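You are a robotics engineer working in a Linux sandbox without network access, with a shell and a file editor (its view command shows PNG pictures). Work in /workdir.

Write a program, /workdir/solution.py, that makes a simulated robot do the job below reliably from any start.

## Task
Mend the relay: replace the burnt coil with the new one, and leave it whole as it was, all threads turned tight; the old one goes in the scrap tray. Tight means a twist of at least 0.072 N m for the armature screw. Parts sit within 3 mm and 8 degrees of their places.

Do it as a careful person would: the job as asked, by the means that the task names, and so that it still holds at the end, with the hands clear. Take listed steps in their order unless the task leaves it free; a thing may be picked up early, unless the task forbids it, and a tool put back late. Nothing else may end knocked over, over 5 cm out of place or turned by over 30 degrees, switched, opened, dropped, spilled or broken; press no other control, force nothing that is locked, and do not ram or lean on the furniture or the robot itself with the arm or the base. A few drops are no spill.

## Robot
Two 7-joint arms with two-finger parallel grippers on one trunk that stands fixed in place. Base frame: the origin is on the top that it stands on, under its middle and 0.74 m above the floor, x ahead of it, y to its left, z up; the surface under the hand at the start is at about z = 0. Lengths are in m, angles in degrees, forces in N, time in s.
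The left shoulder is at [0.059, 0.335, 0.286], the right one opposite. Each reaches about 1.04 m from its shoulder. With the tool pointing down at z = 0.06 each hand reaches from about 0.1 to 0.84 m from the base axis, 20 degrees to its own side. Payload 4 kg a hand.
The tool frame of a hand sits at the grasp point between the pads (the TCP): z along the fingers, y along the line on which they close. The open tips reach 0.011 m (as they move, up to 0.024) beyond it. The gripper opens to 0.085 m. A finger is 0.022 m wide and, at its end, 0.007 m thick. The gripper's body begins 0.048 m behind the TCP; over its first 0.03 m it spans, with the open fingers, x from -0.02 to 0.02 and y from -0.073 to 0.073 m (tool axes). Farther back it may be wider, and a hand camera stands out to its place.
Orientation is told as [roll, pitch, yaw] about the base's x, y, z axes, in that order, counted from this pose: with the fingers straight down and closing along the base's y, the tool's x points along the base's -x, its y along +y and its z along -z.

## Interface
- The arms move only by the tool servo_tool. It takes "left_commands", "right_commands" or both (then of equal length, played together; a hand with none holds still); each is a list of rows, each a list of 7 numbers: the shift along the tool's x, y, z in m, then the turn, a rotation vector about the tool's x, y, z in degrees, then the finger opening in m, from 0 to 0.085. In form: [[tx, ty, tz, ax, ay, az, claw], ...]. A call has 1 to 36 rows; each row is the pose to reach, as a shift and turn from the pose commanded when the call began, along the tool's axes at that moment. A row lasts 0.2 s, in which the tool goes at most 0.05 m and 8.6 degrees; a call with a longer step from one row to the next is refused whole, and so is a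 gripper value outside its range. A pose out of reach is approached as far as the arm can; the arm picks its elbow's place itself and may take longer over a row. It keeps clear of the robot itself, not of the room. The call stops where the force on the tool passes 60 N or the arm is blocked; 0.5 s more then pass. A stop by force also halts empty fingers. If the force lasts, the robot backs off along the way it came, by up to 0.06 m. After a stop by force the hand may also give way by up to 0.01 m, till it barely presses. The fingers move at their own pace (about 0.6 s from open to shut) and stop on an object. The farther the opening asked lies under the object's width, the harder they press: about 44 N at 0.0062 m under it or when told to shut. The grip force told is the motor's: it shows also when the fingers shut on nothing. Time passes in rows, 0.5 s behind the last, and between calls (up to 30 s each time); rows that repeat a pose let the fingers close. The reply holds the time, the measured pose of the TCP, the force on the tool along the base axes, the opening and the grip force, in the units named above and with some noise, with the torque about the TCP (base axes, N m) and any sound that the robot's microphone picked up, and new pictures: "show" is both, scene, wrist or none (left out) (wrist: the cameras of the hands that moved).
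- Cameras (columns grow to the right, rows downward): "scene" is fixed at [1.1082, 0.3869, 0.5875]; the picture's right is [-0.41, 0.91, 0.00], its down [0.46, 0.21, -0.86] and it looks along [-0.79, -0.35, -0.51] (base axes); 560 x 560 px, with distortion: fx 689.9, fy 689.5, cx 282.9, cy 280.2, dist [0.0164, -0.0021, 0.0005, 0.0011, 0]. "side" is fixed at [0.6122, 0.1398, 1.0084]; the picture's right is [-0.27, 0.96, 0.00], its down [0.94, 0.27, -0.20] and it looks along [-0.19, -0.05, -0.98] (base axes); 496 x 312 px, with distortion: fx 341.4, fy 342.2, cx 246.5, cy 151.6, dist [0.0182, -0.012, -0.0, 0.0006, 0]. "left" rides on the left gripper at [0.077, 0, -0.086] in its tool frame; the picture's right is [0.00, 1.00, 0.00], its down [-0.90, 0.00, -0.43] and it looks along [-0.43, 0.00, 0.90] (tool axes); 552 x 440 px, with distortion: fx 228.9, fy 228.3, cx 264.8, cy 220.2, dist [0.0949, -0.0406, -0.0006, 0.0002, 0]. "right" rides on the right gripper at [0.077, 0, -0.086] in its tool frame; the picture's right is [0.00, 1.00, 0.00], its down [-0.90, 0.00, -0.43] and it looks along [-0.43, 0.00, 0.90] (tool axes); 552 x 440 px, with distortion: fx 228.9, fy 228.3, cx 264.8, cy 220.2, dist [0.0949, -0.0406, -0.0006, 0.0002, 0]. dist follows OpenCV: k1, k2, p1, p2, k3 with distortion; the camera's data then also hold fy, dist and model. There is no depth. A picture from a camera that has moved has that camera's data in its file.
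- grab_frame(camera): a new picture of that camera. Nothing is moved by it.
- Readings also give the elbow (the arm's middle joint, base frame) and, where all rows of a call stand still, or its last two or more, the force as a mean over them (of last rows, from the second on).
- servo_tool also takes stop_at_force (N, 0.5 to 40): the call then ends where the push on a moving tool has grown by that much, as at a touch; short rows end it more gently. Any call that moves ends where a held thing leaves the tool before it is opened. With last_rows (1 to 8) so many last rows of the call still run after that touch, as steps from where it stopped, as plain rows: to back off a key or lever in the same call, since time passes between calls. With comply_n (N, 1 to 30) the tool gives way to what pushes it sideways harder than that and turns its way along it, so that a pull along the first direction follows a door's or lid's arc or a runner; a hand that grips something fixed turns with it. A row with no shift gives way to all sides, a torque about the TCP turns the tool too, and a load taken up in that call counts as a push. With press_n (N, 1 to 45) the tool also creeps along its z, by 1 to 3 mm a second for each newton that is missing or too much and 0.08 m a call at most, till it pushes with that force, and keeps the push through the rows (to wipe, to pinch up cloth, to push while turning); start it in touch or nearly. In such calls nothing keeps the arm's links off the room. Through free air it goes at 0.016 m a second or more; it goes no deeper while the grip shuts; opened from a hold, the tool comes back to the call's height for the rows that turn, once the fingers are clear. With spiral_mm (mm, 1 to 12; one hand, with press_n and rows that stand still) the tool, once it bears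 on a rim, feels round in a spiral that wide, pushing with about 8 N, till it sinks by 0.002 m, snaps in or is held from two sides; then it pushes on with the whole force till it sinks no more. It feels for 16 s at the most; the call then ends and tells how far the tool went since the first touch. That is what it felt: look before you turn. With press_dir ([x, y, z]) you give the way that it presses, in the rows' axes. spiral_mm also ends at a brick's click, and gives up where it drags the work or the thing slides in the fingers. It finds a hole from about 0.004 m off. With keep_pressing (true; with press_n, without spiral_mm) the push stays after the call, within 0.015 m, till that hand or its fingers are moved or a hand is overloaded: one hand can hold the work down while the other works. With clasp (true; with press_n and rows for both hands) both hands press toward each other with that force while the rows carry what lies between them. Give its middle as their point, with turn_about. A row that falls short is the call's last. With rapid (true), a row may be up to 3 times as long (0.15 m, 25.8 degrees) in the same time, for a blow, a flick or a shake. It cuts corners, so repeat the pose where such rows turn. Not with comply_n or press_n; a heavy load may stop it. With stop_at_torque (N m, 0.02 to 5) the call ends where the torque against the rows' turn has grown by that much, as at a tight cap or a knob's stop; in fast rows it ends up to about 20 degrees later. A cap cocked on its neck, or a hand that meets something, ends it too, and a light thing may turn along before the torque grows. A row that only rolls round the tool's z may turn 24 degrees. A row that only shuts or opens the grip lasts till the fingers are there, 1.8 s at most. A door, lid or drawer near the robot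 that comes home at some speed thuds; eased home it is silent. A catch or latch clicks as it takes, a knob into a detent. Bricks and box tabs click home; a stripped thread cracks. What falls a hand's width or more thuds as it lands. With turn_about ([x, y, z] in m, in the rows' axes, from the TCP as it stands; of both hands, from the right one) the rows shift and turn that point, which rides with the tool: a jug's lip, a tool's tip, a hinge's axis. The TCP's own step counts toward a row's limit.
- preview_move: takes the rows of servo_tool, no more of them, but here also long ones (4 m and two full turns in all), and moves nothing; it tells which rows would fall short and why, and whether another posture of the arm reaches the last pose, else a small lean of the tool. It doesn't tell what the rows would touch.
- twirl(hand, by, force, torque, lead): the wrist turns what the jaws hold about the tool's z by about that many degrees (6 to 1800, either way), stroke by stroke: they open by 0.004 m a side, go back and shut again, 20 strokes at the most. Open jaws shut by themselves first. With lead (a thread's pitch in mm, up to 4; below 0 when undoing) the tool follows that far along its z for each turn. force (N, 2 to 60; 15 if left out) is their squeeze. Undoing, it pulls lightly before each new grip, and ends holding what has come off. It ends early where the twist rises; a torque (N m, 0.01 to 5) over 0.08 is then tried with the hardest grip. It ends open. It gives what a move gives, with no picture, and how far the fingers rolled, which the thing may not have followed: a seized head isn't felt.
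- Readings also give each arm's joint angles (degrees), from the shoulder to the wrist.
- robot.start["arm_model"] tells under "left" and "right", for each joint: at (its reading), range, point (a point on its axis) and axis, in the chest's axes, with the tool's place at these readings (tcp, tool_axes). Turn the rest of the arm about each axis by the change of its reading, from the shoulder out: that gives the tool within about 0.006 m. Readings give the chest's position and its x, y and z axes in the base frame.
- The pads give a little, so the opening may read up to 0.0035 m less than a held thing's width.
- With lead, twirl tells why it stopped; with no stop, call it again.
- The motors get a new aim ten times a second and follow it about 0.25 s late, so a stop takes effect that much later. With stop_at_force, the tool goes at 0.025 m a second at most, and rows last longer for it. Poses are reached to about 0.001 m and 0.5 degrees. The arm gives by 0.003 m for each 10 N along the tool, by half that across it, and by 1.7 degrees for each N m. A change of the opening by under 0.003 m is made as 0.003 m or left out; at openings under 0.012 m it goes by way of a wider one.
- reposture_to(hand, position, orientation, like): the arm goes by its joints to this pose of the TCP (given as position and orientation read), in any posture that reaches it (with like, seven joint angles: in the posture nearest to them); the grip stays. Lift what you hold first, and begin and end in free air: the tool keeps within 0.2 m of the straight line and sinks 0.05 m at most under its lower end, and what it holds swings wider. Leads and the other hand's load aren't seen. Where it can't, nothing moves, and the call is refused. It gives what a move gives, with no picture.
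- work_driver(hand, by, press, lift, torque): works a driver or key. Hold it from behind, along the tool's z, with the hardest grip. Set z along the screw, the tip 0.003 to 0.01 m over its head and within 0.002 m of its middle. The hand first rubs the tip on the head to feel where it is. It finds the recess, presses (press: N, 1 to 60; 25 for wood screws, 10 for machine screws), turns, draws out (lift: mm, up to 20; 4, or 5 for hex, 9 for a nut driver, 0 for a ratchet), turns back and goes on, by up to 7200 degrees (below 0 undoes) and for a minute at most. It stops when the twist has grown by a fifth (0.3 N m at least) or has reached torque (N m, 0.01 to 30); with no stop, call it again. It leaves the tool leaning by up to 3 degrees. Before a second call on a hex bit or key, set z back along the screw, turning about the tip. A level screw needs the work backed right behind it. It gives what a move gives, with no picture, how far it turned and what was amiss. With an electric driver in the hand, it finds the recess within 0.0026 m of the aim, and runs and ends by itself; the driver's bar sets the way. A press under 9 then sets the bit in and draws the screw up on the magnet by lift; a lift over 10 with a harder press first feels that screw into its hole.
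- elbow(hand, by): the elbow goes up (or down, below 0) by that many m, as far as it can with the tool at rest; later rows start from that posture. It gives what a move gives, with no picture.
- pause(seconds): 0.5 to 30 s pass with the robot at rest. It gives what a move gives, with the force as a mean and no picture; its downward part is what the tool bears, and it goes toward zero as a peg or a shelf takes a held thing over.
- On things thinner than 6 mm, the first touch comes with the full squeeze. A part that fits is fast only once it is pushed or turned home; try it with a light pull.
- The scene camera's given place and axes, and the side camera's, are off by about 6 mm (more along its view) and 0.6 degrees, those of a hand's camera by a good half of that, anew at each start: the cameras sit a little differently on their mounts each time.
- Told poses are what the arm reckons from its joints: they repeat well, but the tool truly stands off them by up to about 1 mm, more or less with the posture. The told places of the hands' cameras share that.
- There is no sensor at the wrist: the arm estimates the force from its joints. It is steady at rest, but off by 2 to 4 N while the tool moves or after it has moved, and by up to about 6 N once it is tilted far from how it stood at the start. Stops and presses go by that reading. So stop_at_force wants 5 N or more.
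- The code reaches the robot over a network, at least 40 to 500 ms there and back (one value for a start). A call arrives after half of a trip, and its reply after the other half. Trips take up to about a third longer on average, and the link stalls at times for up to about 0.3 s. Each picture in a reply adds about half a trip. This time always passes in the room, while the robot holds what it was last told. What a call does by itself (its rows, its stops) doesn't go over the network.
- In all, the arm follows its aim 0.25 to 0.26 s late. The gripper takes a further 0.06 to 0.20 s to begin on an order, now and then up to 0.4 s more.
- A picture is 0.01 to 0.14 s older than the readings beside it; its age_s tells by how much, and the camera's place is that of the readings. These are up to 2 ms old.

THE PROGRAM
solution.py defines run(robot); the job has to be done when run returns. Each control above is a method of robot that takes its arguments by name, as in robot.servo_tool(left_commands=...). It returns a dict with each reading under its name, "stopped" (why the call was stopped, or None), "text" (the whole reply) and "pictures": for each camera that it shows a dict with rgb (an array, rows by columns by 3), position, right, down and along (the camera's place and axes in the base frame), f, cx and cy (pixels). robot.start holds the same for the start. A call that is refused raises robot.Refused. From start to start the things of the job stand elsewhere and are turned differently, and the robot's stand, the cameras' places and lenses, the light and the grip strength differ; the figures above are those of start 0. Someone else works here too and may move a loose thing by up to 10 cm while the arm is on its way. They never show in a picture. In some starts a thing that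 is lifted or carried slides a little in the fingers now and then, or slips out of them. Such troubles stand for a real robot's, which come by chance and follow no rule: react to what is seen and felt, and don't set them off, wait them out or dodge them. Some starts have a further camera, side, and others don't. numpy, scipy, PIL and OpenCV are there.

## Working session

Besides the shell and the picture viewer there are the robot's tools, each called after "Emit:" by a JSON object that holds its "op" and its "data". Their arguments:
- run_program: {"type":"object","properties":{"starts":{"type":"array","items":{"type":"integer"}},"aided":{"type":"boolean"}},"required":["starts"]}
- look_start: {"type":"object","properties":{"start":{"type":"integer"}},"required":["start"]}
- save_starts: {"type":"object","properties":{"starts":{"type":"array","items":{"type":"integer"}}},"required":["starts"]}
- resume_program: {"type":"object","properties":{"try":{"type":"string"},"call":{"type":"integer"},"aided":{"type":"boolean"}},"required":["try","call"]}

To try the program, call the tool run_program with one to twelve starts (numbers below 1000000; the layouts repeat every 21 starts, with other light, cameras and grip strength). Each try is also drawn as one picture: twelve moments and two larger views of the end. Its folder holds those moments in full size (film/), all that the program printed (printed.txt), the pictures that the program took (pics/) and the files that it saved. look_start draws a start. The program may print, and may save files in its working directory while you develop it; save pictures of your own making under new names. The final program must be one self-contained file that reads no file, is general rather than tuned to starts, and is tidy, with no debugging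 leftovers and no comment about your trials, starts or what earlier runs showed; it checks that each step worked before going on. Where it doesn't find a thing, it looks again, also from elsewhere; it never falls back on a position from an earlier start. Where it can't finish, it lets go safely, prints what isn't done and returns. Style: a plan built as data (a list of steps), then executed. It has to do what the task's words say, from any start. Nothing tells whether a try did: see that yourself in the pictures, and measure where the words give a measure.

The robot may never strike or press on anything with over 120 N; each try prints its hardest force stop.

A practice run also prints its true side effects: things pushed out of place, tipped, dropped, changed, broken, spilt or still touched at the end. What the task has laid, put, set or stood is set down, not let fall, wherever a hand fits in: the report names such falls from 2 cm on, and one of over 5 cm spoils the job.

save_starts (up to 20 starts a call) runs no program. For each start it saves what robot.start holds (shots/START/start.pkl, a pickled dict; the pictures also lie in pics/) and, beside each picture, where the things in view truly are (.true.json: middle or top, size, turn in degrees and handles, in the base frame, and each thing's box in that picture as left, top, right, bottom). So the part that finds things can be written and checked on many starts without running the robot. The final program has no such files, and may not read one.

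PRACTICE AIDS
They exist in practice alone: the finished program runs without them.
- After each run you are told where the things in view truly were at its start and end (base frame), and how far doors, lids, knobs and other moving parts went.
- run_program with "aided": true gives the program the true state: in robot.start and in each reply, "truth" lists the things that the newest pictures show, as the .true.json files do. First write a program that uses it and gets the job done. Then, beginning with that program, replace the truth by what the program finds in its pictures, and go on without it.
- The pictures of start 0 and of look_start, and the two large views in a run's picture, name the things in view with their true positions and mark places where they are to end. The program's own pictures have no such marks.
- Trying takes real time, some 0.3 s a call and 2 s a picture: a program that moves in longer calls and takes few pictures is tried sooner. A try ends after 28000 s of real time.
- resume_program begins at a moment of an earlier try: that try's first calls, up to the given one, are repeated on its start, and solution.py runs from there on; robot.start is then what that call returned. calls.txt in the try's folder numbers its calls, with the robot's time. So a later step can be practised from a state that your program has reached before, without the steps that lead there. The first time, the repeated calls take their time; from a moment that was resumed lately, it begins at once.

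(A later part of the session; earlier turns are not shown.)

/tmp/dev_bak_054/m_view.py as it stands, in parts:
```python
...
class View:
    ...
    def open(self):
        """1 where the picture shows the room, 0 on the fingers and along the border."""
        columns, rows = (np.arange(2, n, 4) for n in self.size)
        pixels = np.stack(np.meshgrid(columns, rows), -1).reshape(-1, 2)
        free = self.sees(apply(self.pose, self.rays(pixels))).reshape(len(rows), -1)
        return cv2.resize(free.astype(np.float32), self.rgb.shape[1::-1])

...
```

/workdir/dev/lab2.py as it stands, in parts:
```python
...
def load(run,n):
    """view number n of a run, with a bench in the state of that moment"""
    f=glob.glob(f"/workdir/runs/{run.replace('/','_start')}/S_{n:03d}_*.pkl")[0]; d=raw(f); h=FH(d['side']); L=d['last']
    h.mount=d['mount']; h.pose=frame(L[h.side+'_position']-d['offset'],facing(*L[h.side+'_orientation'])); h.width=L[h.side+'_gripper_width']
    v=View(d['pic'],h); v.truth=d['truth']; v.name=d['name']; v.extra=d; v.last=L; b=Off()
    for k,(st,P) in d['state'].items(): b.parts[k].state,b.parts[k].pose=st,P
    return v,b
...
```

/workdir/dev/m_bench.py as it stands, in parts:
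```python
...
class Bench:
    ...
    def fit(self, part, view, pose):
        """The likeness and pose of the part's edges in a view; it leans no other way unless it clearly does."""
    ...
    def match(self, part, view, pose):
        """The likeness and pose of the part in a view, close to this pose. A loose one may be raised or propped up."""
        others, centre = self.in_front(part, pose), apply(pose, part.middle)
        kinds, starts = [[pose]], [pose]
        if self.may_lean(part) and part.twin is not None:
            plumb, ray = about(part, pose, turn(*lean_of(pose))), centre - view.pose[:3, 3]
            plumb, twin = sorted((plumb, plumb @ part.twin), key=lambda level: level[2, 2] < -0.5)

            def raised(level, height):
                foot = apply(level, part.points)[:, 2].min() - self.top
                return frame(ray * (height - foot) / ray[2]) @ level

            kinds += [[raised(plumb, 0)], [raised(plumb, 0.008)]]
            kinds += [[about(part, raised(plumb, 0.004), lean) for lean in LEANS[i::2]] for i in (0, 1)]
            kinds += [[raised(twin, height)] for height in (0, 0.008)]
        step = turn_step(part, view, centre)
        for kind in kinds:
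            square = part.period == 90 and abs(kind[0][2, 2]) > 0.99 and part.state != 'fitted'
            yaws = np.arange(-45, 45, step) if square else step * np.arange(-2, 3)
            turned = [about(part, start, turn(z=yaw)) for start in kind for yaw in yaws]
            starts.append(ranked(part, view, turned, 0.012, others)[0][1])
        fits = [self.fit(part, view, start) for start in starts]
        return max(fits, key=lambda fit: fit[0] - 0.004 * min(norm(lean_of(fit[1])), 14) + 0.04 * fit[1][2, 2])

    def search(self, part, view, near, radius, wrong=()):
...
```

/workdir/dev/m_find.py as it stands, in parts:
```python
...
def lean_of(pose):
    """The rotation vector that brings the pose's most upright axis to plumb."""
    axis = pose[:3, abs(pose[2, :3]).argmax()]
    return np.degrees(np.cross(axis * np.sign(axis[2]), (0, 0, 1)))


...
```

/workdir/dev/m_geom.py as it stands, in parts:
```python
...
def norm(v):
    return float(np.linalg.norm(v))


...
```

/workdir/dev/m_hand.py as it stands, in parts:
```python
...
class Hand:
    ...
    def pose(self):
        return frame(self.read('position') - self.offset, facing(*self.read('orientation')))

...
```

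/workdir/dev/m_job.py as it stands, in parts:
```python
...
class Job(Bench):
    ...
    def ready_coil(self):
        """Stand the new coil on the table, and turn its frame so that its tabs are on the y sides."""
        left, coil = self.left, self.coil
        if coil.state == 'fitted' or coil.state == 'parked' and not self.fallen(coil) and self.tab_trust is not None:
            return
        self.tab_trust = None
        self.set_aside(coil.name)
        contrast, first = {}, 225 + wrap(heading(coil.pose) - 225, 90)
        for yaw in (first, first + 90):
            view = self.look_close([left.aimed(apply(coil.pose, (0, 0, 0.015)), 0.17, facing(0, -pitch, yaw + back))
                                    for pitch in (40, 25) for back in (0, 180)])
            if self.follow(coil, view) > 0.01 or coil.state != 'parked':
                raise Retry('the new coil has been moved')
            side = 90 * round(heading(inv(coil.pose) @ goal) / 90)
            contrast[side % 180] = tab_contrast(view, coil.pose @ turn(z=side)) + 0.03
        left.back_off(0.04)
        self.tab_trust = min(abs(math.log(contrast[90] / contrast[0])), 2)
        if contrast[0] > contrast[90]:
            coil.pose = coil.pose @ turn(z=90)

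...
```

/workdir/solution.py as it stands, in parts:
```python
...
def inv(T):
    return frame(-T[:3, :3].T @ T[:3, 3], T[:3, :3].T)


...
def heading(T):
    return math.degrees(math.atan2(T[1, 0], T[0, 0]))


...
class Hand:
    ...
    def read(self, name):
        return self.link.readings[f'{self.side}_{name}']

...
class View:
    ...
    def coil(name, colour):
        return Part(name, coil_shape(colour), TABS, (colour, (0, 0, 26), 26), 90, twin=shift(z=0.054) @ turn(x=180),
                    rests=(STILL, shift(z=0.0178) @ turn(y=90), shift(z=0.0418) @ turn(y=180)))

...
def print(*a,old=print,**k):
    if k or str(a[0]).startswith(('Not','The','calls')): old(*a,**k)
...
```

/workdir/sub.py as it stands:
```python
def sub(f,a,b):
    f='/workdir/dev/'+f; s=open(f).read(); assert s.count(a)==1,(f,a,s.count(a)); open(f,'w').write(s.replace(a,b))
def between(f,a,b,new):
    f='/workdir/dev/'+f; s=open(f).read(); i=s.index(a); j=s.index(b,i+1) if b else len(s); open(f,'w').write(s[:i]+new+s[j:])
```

```bash
cd /workdir; for s in 135 4 129 133 137 142 143 144; do echo "--- $s"; grep -E "TROUBLE|NUDGE |(AT|MOVED) coil|close" runs/082_start$s/log.txt | sed -E "s/\['.*', '([a-z_]+:[0-9]+)', '([a-z_]+:[0-9]+)'\]/\1 \2/" | cut -c1-130 | awk '!s[substr($0,12)]++'; done
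```

```text
--- 135
[0 t0] AT coil [0.79, 0.258, 0.021] yaw -97.0 tilt 0
[17 t83] MOVED coil [0.725, 0.251, 0.021] yaw -100.0 tilt 0
[17 t83] TROUBLE Retry the new coil has been moved pick:1509 look:1494
[27 t114]  close left True 0.0352 [0.2, 0.0, 1.6] [-0.2, 6.5, 173.1] q [ 7. 59.  0. 61.  0. 54.  0.]
[31 t120] AT coil [0.771, 0.24, 0.021] yaw 82.0 tilt 180
[45 t155] TROUBLE Retry the new coil has been moved pick:1509 look:1494
[54 t176] TROUBLE Retry the new coil has been moved pick:1517 look:1494
[85 t251] NUDGE [738.75 249.75  24.66] 165 [ 38.64 -10.35   0.  ]
[92 t275] MOVED coil [0.805, 0.231, 0.021] yaw 75.0 tilt 180
[93 t279] TROUBLE Retry the new coil had to be pushed clear lift:1686 pick:1477
[108 t324] TROUBLE Retry the new coil has been moved pick:1509 look:1494
--- 4
[0 t0] AT coil [0.864, 0.262, 0.024] yaw 140.0 tilt 16
[24 t108] MOVED coil [0.862, 0.267, 0.03] yaw 177.0 tilt 23
[24 t108]  close left True 0.0359 [-0.2, -1.1, 4.3] [0.2, 31.5, 175.5] q [ 4. 64. -0. 57. -1. 27.  1.]
[28 t115] AT coil [0.928, 0.204, 0.018] yaw 177.0 tilt 92
[45 t157]  close left True 0.0416 [-0.7, -1.6, 1.7] [-0.3, 45.2, 175.7] q [  9.  71.  -1.  54.  26.  11. -28.]
[54 t182] AT coil [0.513, 0.347, 0.018] yaw -15.0 tilt 90
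[66 t215]  close left True 0.0359 [0.6, -1.2, 0.0] [0.0, 0.3, 165.9] q [ -3.  42.  -0. 105.   0.  32.  16.]
[76 t233] AT coil [0.48, 0.309, 0.018] yaw -46.0 tilt 90
[88 t257]  close left True 0.034 [0.5, 0.1, 0.4] [0.2, -29.9, 134.5] q [14. 55. -0. 82. 16. 70. 22.]
[98 t280] AT coil [0.479, 0.311, 0.021] yaw -135.0 tilt 0
[104 t296]  match new coil parked 032_look_close 0.56 d [-0.81  0.07  0.  ] err [-0.29 -0.01  0.18] yaw 1.2 tilt 0/0
[104 t296] TROUBLE NameError name 'goal' is not defined ['ready_coil:1723']
[109 t304]  match new coil parked 033_look_close 0.58 d [0.39 0.16 0.  ] err [0.1  0.15 0.18] yaw 1.5 tilt 0/0
[114 t312]  match new coil parked 034_look_close 0.57 d [0.16 0.42 0.  ] err [0.26 0.57 0.18] yaw 1.3 tilt 0/0
[119 t319]  match new coil parked 035_look_close 0.58 d [-0.24 -0.54  0.  ] err [0.02 0.02 0.18] yaw 0.7 tilt 0/0
[124 t327]  match new coil parked 036_look_close 0.57 d [-0.07 -0.36  0.  ] err [-0.05 -0.33  0.18] yaw 1.1 tilt 0/0
[129 t334]  match new coil parked 037_look_close 0.58 d [0.16 0.44 0.  ] err [0.11 0.1  0.18] yaw 1.4 tilt 0/0
[134 t342]  match new coil parked 038_look_close 0.57 d [-0.31 -0.31  0.  ] err [-0.19 -0.2   0.18] yaw 2.0 tilt 0/0
--- 129
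[0 t0] AT coil [0.825, 0.22, 0.029] yaw -122.0 tilt 0
[22 t112]  close left True 0.0344 [-1.5, 0.6, -1.1] [0.2, 24.1, 171.9] q [ 8. 62.  0. 58. -0. 36.  0.]
[26 t119] TROUBLE Retry the left hand fell short of its goal ['topple:2429', 'move:264']
[32 t138] AT coil [0.5, 0.26, 0.021] yaw -134.0 tilt 0
[46 t172]  close left True 0.036 [-1.1, 1.6, 0.3] [0.1, 0.1, -133.9] q [  9.  41.   1. 107.  -1.  32. -54.]
[50 t180] AT coil [0.574, 0.209, 0.018] yaw -150.0 tilt 92
[69 t230]  close left True 0.036 [-0.5, -0.6, 0.6] [-0.1, 0.3, 120.7] q [12. 48. -2. 89.  2. 42. 45.]
[78 t252] AT coil [0.481, 0.259, 0.018] yaw -136.0 tilt 92
[92 t283]  close left True 0.0357 [-2.7, 0.7, 1.0] [0.0, -30.4, 135.3] q [20. 57.  0. 78. 13. 74. 19.]
[101 t309] AT coil [0.48, 0.241, 0.021] yaw -45.0 tilt 0
[107 t329]  match new coil parked 032_look_close 0.51 d [0.35 0.14 0.  ] err [-0.15 -0.32  0.25] yaw -0.4 tilt 0/0
[107 t329] TROUBLE NameError name 'goal' is not defined ['ready_coil:1723']
[112 t339]  match new coil parked 033_look_close 0.52 d [-0.35 -0.1   0.  ] err [-0.51 -0.42  0.25] yaw -0.8 tilt 0/0
[117 t348]  match new coil parked 034_look_close 0.52 d [0.51 0.13 0.  ] err [ 0.   -0.3   0.25] yaw -1.0 tilt 0/0
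[122 t358]  match new coil parked 035_look_close 0.52 d [-0.47 -0.33  0.  ] err [-0.47 -0.63  0.25] yaw -0.5 tilt 0/0
[127 t367]  match new coil parked 036_look_close 0.52 d [0.02 0.77 0.  ] err [-0.45  0.14  0.25] yaw 0.2 tilt 0/0
[132 t377]  match new coil parked 037_look_close 0.51 d [-0.17 -0.81  0.  ] err [-0.62 -0.67  0.25] yaw -0.1 tilt 0/0
[137 t386]  match new coil parked 038_look_close 0.52 d [0.63 0.45 0.  ] err [ 0.01 -0.22  0.25] yaw 0.0 tilt 0/0
--- 133
[0 t0] AT coil [0.843, 0.182, 0.021] yaw -175.0 tilt 0
[17 t100] MOVED coil [0.914, 0.177, 0.021] yaw -176.0 tilt 0
[17 t100] TROUBLE Retry the new coil has been moved pick:1509 look:1494
[29 t135]  close left True 0.0352 [-0.2, 2.0, 1.1] [0.0, 42.6, 169.6] q [10. 68.  0. 55. -2. 14.  2.]
[33 t142] AT coil [1.013, 0.335, 0.018] yaw 104.0 tilt 92
[41 t162] TROUBLE Retry a pose is out of the left hand's reach go:305 travel:270
[53 t191]  close left True 0.036 [-0.7, 0.8, 2.6] [0.4, 45.5, -166.5] q [  3.  93.  -6.   1.  24.  43. -25.]
[64 t217] AT coil [0.481, 0.24, 0.018] yaw 136.0 tilt 92
[76 t244]  close left True 0.0356 [-2.3, 2.2, 1.5] [-0.1, -30.2, 46.1] q [ 45.  43.  13. 122.  64.  23.  38.]
[86 t267] AT coil [0.507, 0.274, 0.021] yaw -135.0 tilt 0
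[92 t280]  match new coil parked 028_look_close 0.67 d [1.8  1.53 0.  ] err [1.1  1.27 0.22] yaw 1.0 tilt 0/0
[92 t280] TROUBLE NameError name 'goal' is not defined ['ready_coil:1723']
[97 t288]  match new coil parked 029_look_close 0.65 d [-0.32 -0.34  0.  ] err [0.79 0.93 0.22] yaw -0.4 tilt 0/0
--- 137
[0 t0] AT coil [0.875, 0.126, 0.029] yaw -85.0 tilt 0
[18 t94] MOVED coil [0.83, 0.16, 0.029] yaw -85.0 tilt 0
[18 t94] TROUBLE Retry the new coil is not where it was look:1491 follow:1308
[38 t146]  close left True 0.034 [0.9, -1.2, 0.9] [0.1, 28.4, 167.4] q [12. 62.  0. 60. -1. 30.  1.]
[42 t153] TROUBLE Retry the left hand fell short of its goal ['topple:2429', 'move:264']
[51 t176] AT coil [0.481, 0.31, 0.021] yaw -135.0 tilt 0
[65 t205]  close left True 0.036 [1.0, -2.8, 0.9] [0.4, 0.4, 136.5] q [  1.  40.  -1. 111.   1.  29.  41.]
[69 t212] AT coil [0.466, 0.388, 0.018] yaw 167.0 tilt 90
[88 t267]  close left True 0.036 [2.3, -0.6, 0.7] [0.1, 0.0, -12.7] q [  -6.   39.    3.  113.   -4.   28. -155.]
[95 t283] AT coil [0.479, 0.31, 0.018] yaw 134.0 tilt 90
[108 t311]  close left True 0.034 [1.3, -1.8, 2.3] [0.4, -30.1, -45.7] q [ -28.   42.  -13.  131. -108.   19.   -9.]
[118 t336] AT coil [0.48, 0.31, 0.021] yaw -135.0 tilt 0
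[124 t356]  match new coil parked 037_look_close 0.63 d [1.91 2.07 0.  ] err [1.39 1.06 0.28] yaw -1.3 tilt 0/0
[124 t356] TROUBLE NameError name 'goal' is not defined ['ready_coil:1723']
[129 t364]  match new coil parked 038_look_close 0.62 d [-0.66 -0.56  0.  ] err [0.73 0.5  0.28] yaw -0.1 tilt 0/0
[134 t372]  match new coil parked 039_look_close 0.65 d [0.39 0.44 0.  ] err [1.12 0.94 0.28] yaw 0.1 tilt 0/0
[139 t381]  match new coil parked 040_look_close 0.64 d [-0.33 -0.25  0.  ] err [0.79 0.69 0.28] yaw 0.4 tilt 0/0
[144 t389]  match new coil parked 041_look_close 0.63 d [ 0.33 -0.02  0.  ] err [1.12 0.67 0.28] yaw 0.3 tilt 0/0
[149 t398]  match new coil parked 042_look_close 0.65 d [-0.14 -0.01  0.  ] err [0.98 0.66 0.28] yaw 0.2 tilt 0/0
[154 t406]  match new coil parked 043_look_close 0.62 d [-0.13 -0.32  0.  ] err [0.85 0.34 0.28] yaw 0.7 tilt 0/0
--- 142
[0 t0] AT coil [0.926, 0.057, 0.021] yaw -133.0 tilt 0
[24 t106]  close left True 0.0349 [-1.3, 0.9, 2.9] [0.0, 45.0, 162.4] q [18. 74.  1. 43. -4. 18.  3.]
[28 t115] AT coil [0.929, 0.039, 0.021] yaw -101.0 tilt 0
[47 t163]  close left True 0.0352 [-2.1, 1.2, 3.3] [-0.4, 45.2, 161.3] q [19. 76.  2. 39. -4. 20.  2.]
[54 t184] AT coil [0.52, 0.26, 0.021] yaw -134.0 tilt 0
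[60 t198]  match new coil parked 020_look_close 0.55 d [ 1.08 -0.95  0.  ] err [0.59 0.11 0.63] yaw -0.2 tilt 0/0
[60 t198] TROUBLE NameError name 'goal' is not defined ['ready_coil:1723']
[65 t206]  match new coil parked 021_look_close 0.56 d [-0.33 -0.24  0.  ] err [ 0.26 -0.13  0.63] yaw 0.1 tilt 0/0
[70 t214]  match new coil parked 022_look_close 0.55 d [-0.1  -0.45  0.  ] err [ 0.17 -0.58  0.63] yaw 0.1 tilt 0/0
[75 t222]  match new coil parked 023_look_close 0.57 d [0.28 0.36 0.  ] err [ 0.44 -0.23  0.63] yaw -0.1 tilt 0/0
[80 t231]  match new coil parked 024_look_close 0.55 d [ 0.16 -0.01  0.  ] err [ 0.6  -0.23  0.63] yaw -0.4 tilt 0/0
[85 t239]  match new coil parked 025_look_close 0.55 d [0.17 0.22 0.  ] err [ 0.77 -0.01  0.63] yaw -0.7 tilt 0/0
[90 t247]  match new coil parked 026_look_close 0.55 d [-0.09 -0.11  0.  ] err [ 0.68 -0.12  0.63] yaw -0.1 tilt 0/0
--- 143
[0 t0] AT coil [0.812, 0.11, 0.024] yaw -122.0 tilt 16
[30 t130]  close left True 0.0344 [-1.1, 1.6, 3.7] [-0.1, 28.2, 163.0] q [16. 62.  0. 60. -1. 30.  2.]
[34 t137] TROUBLE Retry the left hand fell short of its goal ['topple:2429', 'move:264']
[43 t160] AT coil [0.481, 0.259, 0.021] yaw 159.0 tilt 0
[57 t197]  close left True 0.036 [-1.0, 1.9, 2.1] [0.2, 0.1, -111.0] q [ 10.  40.   1. 110.  -1.  29. -78.]
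[61 t205] AT coil [0.527, 0.254, 0.018] yaw 136.0 tilt 92
[80 t254]  close left True 0.0355 [1.7, 3.3, 3.7] [0.0, -30.0, -133.4] q [ -5.  58.  -1.  75. -20.  71. -32.]
[90 t277] AT coil [0.44, 0.26, 0.021] yaw 135.0 tilt 0
[96 t297]  match new coil parked 028_look_close 0.55 d [-0.07  0.08  0.  ] err [-0.1   0.11  0.14] yaw 1.1 tilt 0/0
[96 t297] TROUBLE NameError name 'goal' is not defined ['ready_coil:1723']
[101 t305]  match new coil parked 029_look_close 0.56 d [0.6  0.19 0.  ] err [0.5  0.29 0.14] yaw 0.9 tilt 0/0
[101 t305] TROUBLE NameError name 'goal' is not defined ['ready_coil:1723']
[106 t314]  match new coil parked 030_look_close 0.55 d [-0.33  0.16  0.  ] err [0.17 0.45 0.14] yaw 1.3 tilt 0/0
[111 t322]  match new coil parked 031_look_close 0.56 d [-0.11 -0.23  0.  ] err [0.06 0.22 0.14] yaw 1.1 tilt 0/0
[116 t330]  match new coil parked 032_look_close 0.56 d [0.05 0.2  0.  ] err [0.11 0.42 0.14] yaw 1.7 tilt 0/0
[121 t339]  match new coil parked 033_look_close 0.57 d [0.18 0.2  0.  ] err [0.29 0.62 0.14] yaw 1.2 tilt 0/0
[126 t347]  match new coil parked 034_look_close 0.55 d [-0.55 -0.47  0.  ] err [-0.26  0.15  0.14] yaw 2.0 tilt 0/0
--- 144
[0 t0] AT coil [0.826, 0.061, 0.029] yaw -95.0 tilt 0
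[23 t102] TROUBLE Retry the new coil has shifted lift:1686 pick:1520
[36 t130]  close left True 0.034 [1.5, -0.1, -0.6] [-0.4, 32.9, 160.0] q [20. 63.  1. 60. -1. 24.  1.]
[40 t137] AT coil [0.809, 0.043, 0.026] yaw 146.0 tilt 90
[59 t185]  close left True 0.034 [1.0, 0.7, 0.1] [0.0, -30.1, -34.0] q [ 22.  63.  10.  61. 148. -30.  39.]
[68 t207] AT coil [0.481, 0.24, 0.021] yaw -135.0 tilt 0
[74 t222]  match new coil parked 023_look_close 0.58 d [1.24 1.81 0.  ] err [ 0.66  2.6  -0.59] yaw 0.4 tilt 0/0
[74 t222] TROUBLE NameError name 'goal' is not defined ['ready_coil:1723']
[79 t229]  match new coil parked 024_look_close 0.58 d [-0.23 -0.58  0.  ] err [ 0.43  2.01 -0.59] yaw 0.1 tilt 0/0
[84 t236]  match new coil parked 025_look_close 0.57 d [ 0.45 -0.44  0.  ] err [ 0.89  1.57 -0.59] yaw -0.5 tilt 0/0
[89 t244]  match new coil parked 026_look_close 0.57 d [0.31 0.04 0.  ] err [ 1.2   1.61 -0.59] yaw -0.7 tilt 0/0
[94 t251]  match new coil parked 027_look_close 0.56 d [-1.3   0.38  0.  ] err [-0.1   1.99 -0.59] yaw 0.4 tilt 0/0
[99 t258]  match new coil parked 028_look_close 0.57 d [0.7  0.55 0.  ] err [ 0.59  2.54 -0.59] yaw 0.5 tilt 0/0
[104 t266]  match new coil parked 029_look_close 0.54 d [-0.32 -1.08  0.  ] err [ 0.27  1.46 -0.59] yaw -0.4 tilt 0/0
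[104 t266] TROUBLE NameError name 'goal' is not defined ['ready_coil:1723']
```

```bash
cd /workdir; cat > /tmp/e8.py <<'E'
from sub import *
sub('m_job.py',"side = 90 * round(heading(inv(coil.pose) @ goal) / 90)","side = 90 * round(heading(inv(coil.pose) @ left.pose) / 90)")
E
./py /tmp/e8.py; cat > dev/names.py <<'E'
import dis,builtins,os,re,tempfile
src=open('/workdir/solution.py').read(); code=compile(src,'solution.py','exec'); g={}
os.chdir(tempfile.mkdtemp()); exec(code,g)
def walk(c):
    for i in dis.get_instructions(c):
        if i.opname=='LOAD_GLOBAL' and i.argval not in g and not hasattr(builtins,i.argval): print('UNDEFINED',i.argval,c.co_name)
    for k in c.co_consts:
        if hasattr(k,'co_code'): walk(k)
walk(code)
if 'development only' not in src:
    print('long lines',[i+1 for i,l in enumerate(src.split('\n')) if len(l)>120])
    print('used once',[n for n in set(re.findall(r'def (\w+)',src)+re.findall(r'^([A-Z_]+) =',src,re.M)) if len(re.findall(r'\b'+n+r'\b',src))<2])
E
echo 'python dev/names.py' >> mk; ./mk; awk -F'[[ ]' '$2>=31' runs/082_start135/log.txt | grep -vE "==" | cut -c1-140 | head -70
```

```text
2291 solution.py
smoke ok
long lines []
used once ['run']
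[31 t120] AT coil [0.771, 0.24, 0.021] yaw 82.0 tilt 180
[35 t126]  search new coil 014_find 0.00 None 
[37 t131]  match new coil lost 015_find 0.44 d [ 0.15 -1.17 -0.29] err [2.32 3.52 0.47] yaw 32.4 tilt 5/180
[37 t131]  match new coil lost 015_find 0.30 d [-0.33 -0.07  0.  ] err [ 6.5   3.13 -2.54] yaw 12.0 tilt 90/180
[37 t131]  match new coil lost 015_find 0.53 d [ 2.51 -0.36  0.  ] err [2.89 0.13 0.55] yaw 3.1 tilt 180/180
[37 t131]  search new coil 015_find 0.45 [773.89 240.13  21.55] err [2.89 0.13 0.55] yaw 3.1 tilt 180/180
[40 t143]  match new coil lost 016_find 0.62 d [-3.79  1.67  4.02] err [-0.9   1.81  4.57] yaw -13.4 tilt 14/180
[44 t149]  match new coil loose 017_pick 0.61 d [ 2.31 -1.29  4.02] err [1.41 0.52 8.59] yaw -0.7 tilt 0/180
[45 t155]  match new coil loose 018_pick 0.61 d [-2.66  0.36 -8.02] err [-1.25  0.88  0.57] yaw -3.7 tilt 180/180
[45 t155] TROUBLE Retry the new coil has been moved ['ready_coil:1716', 'set_aside:1706', 'lift:1686', 'pick:1509', 'look:1494']
[49 t163]  match new coil loose 019_pick 0.55 d [ 3.25  0.09 -0.  ] err [2.   0.97 0.57] yaw -1.3 tilt 180/180
[50 t168]  match new coil loose 020_pick 0.70 d [-1.42  0.04  3.85] err [0.58 1.01 4.42] yaw -0.0 tilt 179/180
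[54 t176]  match new coil loose 021_pick 0.44 d [-0.76  2.43  0.15] err [-0.19  3.44  4.57] yaw 9.1 tilt 14/180
[54 t176] TROUBLE Retry the new coil has been moved ['ready_coil:1716', 'set_aside:1706', 'lift:1686', 'pick:1517', 'look:1494']
[59 t186]  match new coil loose 022_pick 0.59 d [ 1.52 -1.78  4.02] err [1.34 1.66 8.59] yaw 1.4 tilt 0/180
[60 t192]  match new coil loose 023_pick 0.58 d [-3.96  0.09 -4.02] err [-2.62  1.74  4.57] yaw 1.0 tilt 14/180
[66 t202]  match new coil loose 024_pick 0.56 d [ 2.53 -1.51 -3.3 ] err [-0.09  0.23  1.27] yaw -0.4 tilt 178/180
[66 t202] TROUBLE Retry the new coil has been moved ['ready_coil:1716', 'set_aside:1706', 'lift:1686', 'pick:1517', 'look:1494']
[71 t214]  match new coil loose 025_pick 0.69 d [-0.71  0.73  4.63] err [-0.8   0.97  5.9 ] yaw 0.9 tilt 179/180
[72 t220]  match new coil loose 026_pick 0.56 d [ 3.36  0.29 -1.33] err [2.56 1.25 4.57] yaw 5.6 tilt 14/180
[72 t220] TROUBLE Retry the new coil has been moved ['ready_coil:1716', 'set_aside:1706', 'lift:1686', 'pick:1509', 'look:1494']
[77 t231]  match new coil loose 027_pick 0.58 d [-1.32 -0.4  -3.98] err [1.24 0.85 0.59] yaw -1.5 tilt 0/180
[78 t237]  match new coil loose 028_pick 0.56 d [-1.11  1.95  3.98] err [0.13 2.8  4.57] yaw 4.7 tilt 14/180
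[84 t247]  match new coil loose 029_pick 0.71 d [ 0.03 -1.74 -2.36] err [0.16 1.06 2.21] yaw 0.5 tilt 179/180
[84 t247] TROUBLE Retry the new coil has been moved ['ready_coil:1716', 'set_aside:1706', 'lift:1686', 'pick:1517', 'look:1494']
[85 t251] NUDGE [738.75 249.75  24.66] 165 [ 38.64 -10.35   0.  ]
[90 t272]  lower None 0.3 [739.2 250. ] q [  11.   68.   15.   43.  -15.   70. -166.] None
[92 t275] MOVED coil [0.805, 0.231, 0.021] yaw 75.0 tilt 180
[93 t279] NUDGED [772.6 241.3  86.2]
[93 t279] TROUBLE Retry the new coil had to be pushed clear ['ready_coil:1716', 'set_aside:1706', 'lift:1686', 'pick:1477']
[95 t282] TEXT ['left hand out of reach, approached as far as the arm can: row 4 (row 4: joint 4 at its end (1 is at the shoulder); short by
[96 t283] TEXT ['left hand out of reach, approached as far as the arm can: row 1 (row 1: joint 4 at its end (1 is at the shoulder); short by
[98 t294]  search new coil 030_find 0.00 None 
[100 t299]  match new coil lost 031_find 0.45 d [ 0.47 -0.2   0.  ] err [-0.08  4.66  0.57] yaw 29.6 tilt 0/180
[100 t299]  match new coil lost 031_find 0.31 d [-0.28  0.08  0.  ] err [ 5.49  1.95 -2.54] yaw 3.5 tilt 90/180
[100 t299]  match new coil lost 031_find 0.46 d [-1.29  3.61  0.02] err [0.4  3.51 0.57] yaw 34.9 tilt 0/180
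[100 t299]  search new coil 031_find 0.45 [804.92 235.66  21.57] err [-0.08  4.66  0.57] yaw 29.6 tilt 0/180
[103 t310]  match new coil lost 032_find 0.58 d [ 1.7  -1.43  4.  ] err [1.61 3.23 4.57] yaw 11.2 tilt 14/180
[107 t318]  match new coil loose 033_pick 0.58 d [-0.33 -2.99 -4.03] err [1.28 0.24 0.54] yaw -5.5 tilt 2/180
[108 t324]  match new coil loose 034_pick 0.67 d [-0.71  0.67  3.19] err [0.58 0.91 3.73] yaw 0.4 tilt 179/180
[108 t324] TROUBLE Retry the new coil has been moved ['ready_coil:1716', 'set_aside:1706', 'lift:1686', 'pick:1509', 'look:1494']
[109 t327] END {'coil': ([0.805, 0.231, 0.021], 75.0, 180), 'relay armature': ([0.402, 0.07, 0.084], 180.0, 0), 'armature screw': ([0.375, 0
```

```bash
cd /workdir; cat > /tmp/e9.py <<'E'
from sub import *
sub('m_bench.py','''        fits = [self.fit(part, view, start) for start in starts]
        return max(fits, key=lambda fit: fit[0] - 0.004 * min(norm(lean_of(fit[1])), 14) + 0.04 * fit[1][2, 2])
''','''        fits, upright = [self.fit(part, view, start) for start in starts], 0.04 * (pose[2, 2] > -0.5)
        return max(fits, key=lambda fit: fit[0] - 0.004 * min(norm(lean_of(fit[1])), 14) + upright * fit[1][2, 2])
''')
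E
./py /tmp/e9.py; cat > /tmp/v4.py <<'E'
from lab2 import *
from multiprocessing import Pool
def f(a):
    run,n=a; v,b=load(run,n); p=b.coil
    if p.state!='loose' or norm(v.pose[:3,3]-p.centre)>.3: return None
    if p.pose[2,2]>0: p.pose=p.pose@p.twin
    s,P=b.match(p,v,p.pose); return run,n,round(s,2),round(P[2,2],1),v.truth['coil']['tilt']
jobs=[]
for s in (135,4,129,133,137,142,143,144):
    for fn in sorted(glob.glob(f'/workdir/runs/082_start{s}/S_*_pick.pkl'))[:20 if s==135 else 4]: jobs.append((f'082/{s}',int(fn.split('S_')[1][:3])))
print([r for r in Pool(4).map(f,jobs) if r])
E
time ./py /tmp/v4.py | sed 's/np.float[0-9]*//g'
```

```text
[('082/135', 9, (0.59), (1.0), 0), ('082/135', 10, (0.03), (-1.0), 0), ('082/135', 11, (0.52), (1.0), 0), ('082/135', 12, (0.65), (1.0), 0), ('082/135', 13, (0.77), (1.0), 0), ('082/135', 17, (0.63), (-1.0), 180), ('082/135', 18, (0.57), (1.0), 180), ('082/135', 19, (0.55), (-1.0), 180), ('082/135', 20, (0.7), (-1.0), 180), ('082/135', 21, (0.44), (1.0), 180), ('082/135', 22, (0.62), (-1.0), 180), ('082/135', 23, (0.58), (1.0), 180), ('082/135', 24, (0.51), (-1.0), 180), ('082/135', 25, (0.69), (-1.0), 180), ('082/135', 26, (0.56), (-1.0), 180), ('082/135', 27, (0.62), (-1.0), 180), ('082/135', 28, (0.57), (1.0), 180), ('082/135', 29, (0.71), (-1.0), 180), ('082/135', 33, (0.47), (1.0), 180), ('082/135', 34, (0.49), (1.0), 180), ('082/4', 9, (0.49), (1.0), 16), ('082/4', 10, (0.53), (1.0), 16), ('082/4', 11, (0.64), (1.0), 16), ('082/4', 14, (0.64), (0.0), 92), ('082/129', 9, (0.69), (1.0), 0), ('082/129', 10, (0.71), (1.0), 0), ('082/129', 11, (0.77), (1.0), 0), ('082/133', 9, (0.67), (1.0), 0), ('082/133', 10, (0.08), (-1.0), 0), ('082/133', 11, (0.7), (1.0), 0), ('082/133', 12, (0.68), (1.0), 0), ('082/137', 9, (0.69),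 (1.0), 0), ('082/137', 10, (0.07), (-1.0), 0), ('082/137', 14, (0.68), (1.0), 0), ('082/137', 15, (0.79), (1.0), 0), ('082/142', 9, (0.61), (1.0), 0), ('082/142', 10, (0.58), (1.0), 0), ('082/142', 11, (0.68), (1.0), 0), ('082/142', 14, (0.61), (1.0), 0), ('082/143', 11, (0.66), (1.0), 16), ('082/143', 12, (0.64), (1.0), 16), ('082/143', 13, (0.62), (1.0), 16), ('082/144', 9, (0.63), (1.0), 0), ('082/144', 10, (0.73), (1.0), 0), ('082/144', 11, (0.73), (1.0), 0), ('082/144', 12, (0.64), (1.0), 0)]
real	0m38.937s
user	1m14.446s
sys	0m0.689s
```

```bash
cd /workdir; cat > /tmp/e10.py <<'E'
from sub import *
sub('m_bench.py','''        fits, upright = [self.fit(part, view, start) for start in starts], 0.04 * (pose[2, 2] > -0.5)
''','''        fits = [self.fit(part, view, start) for start in starts]
        upright = -0.04 if pose[2, 2] < -0.5 and part.state == 'loose' else 0.04
''')
E
./py /tmp/e10.py; ./py /tmp/v4.py | sed 's/np.float[0-9]*//g'; ./mk
```

```text
[('082/135', 9, (0.59), (1.0), 0), ('082/135', 10, (0.03), (-1.0), 0), ('082/135', 11, (0.52), (1.0), 0), ('082/135', 12, (0.65), (1.0), 0), ('082/135', 13, (0.77), (1.0), 0), ('082/135', 17, (0.63), (-1.0), 180), ('082/135', 18, (0.57), (1.0), 180), ('082/135', 19, (0.55), (-1.0), 180), ('082/135', 20, (0.7), (-1.0), 180), ('082/135', 21, (0.37), (-1.0), 180), ('082/135', 22, (0.62), (-1.0), 180), ('082/135', 23, (0.58), (1.0), 180), ('082/135', 24, (0.51), (-1.0), 180), ('082/135', 25, (0.69), (-1.0), 180), ('082/135', 26, (0.56), (-1.0), 180), ('082/135', 27, (0.62), (-1.0), 180), ('082/135', 28, (0.57), (1.0), 180), ('082/135', 29, (0.71), (-1.0), 180), ('082/135', 33, (0.47), (1.0), 180), ('082/135', 34, (0.49), (1.0), 180), ('082/4', 9, (0.38), (-1.0), 16), ('082/4', 10, (0.53), (1.0), 16), ('082/4', 11, (0.64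), (1.0), 16), ('082/4', 14, (0.64), (0.0), 92), ('082/129', 9, (0.69), (-1.0), 0), ('082/129', 10, (0.71), (1.0), 0), ('082/129', 11, (0.77), (1.0), 0), ('082/133', 9, (0.67), (1.0), 0), ('082/133', 10, (0.08), (-1.0), 0), ('082/133', 11, (0.7), (1.0), 0), ('082/133', 12, (0.68), (1.0), 0), ('082/137', 9, (0.69), (1.0), 0), ('082/137', 10, (0.07), (-1.0), 0), ('082/137', 14, (0.66), (-1.0), 0), ('082/137', 15, (0.73), (-1.0), 0), ('082/142', 9, (0.61), (1.0), 0), ('082/142', 10, (0.58), (1.0), 0), ('082/142', 11, (0.68), (1.0), 0), ('082/142', 14, (0.61), (1.0), 0), ('082/143', 11, (0.66), (1.0), 16), ('082/143', 12, (0.64), (1.0), 16), ('082/143', 13, (0.62), (1.0), 16), ('082/144', 9, (0.57), (-1.0), 0), ('082/144', 10, (0.73), (1.0), 0), ('082/144', 11, (0.73), (1.0), 0), ('082/144', 12, (0.64), (1.0), 0)]
2292 solution.py
smoke ok
long lines []
used once ['run']
```

```bash
cd /workdir; cat > /tmp/e11.py <<'E'
from sub import *
sub('m_bench.py','''        upright = -0.04 if pose[2, 2] < -0.5 and part.state == 'loose' else 0.04
''','''        upright = 0 if pose[2, 2] < -0.5 and part.state == 'loose' else 0.04
''')
E
./py /tmp/e11.py; ./mk; cp solution.py dev/clean_v2.py
```

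```text
2292 solution.py
smoke ok
long lines []
used once ['run']
```

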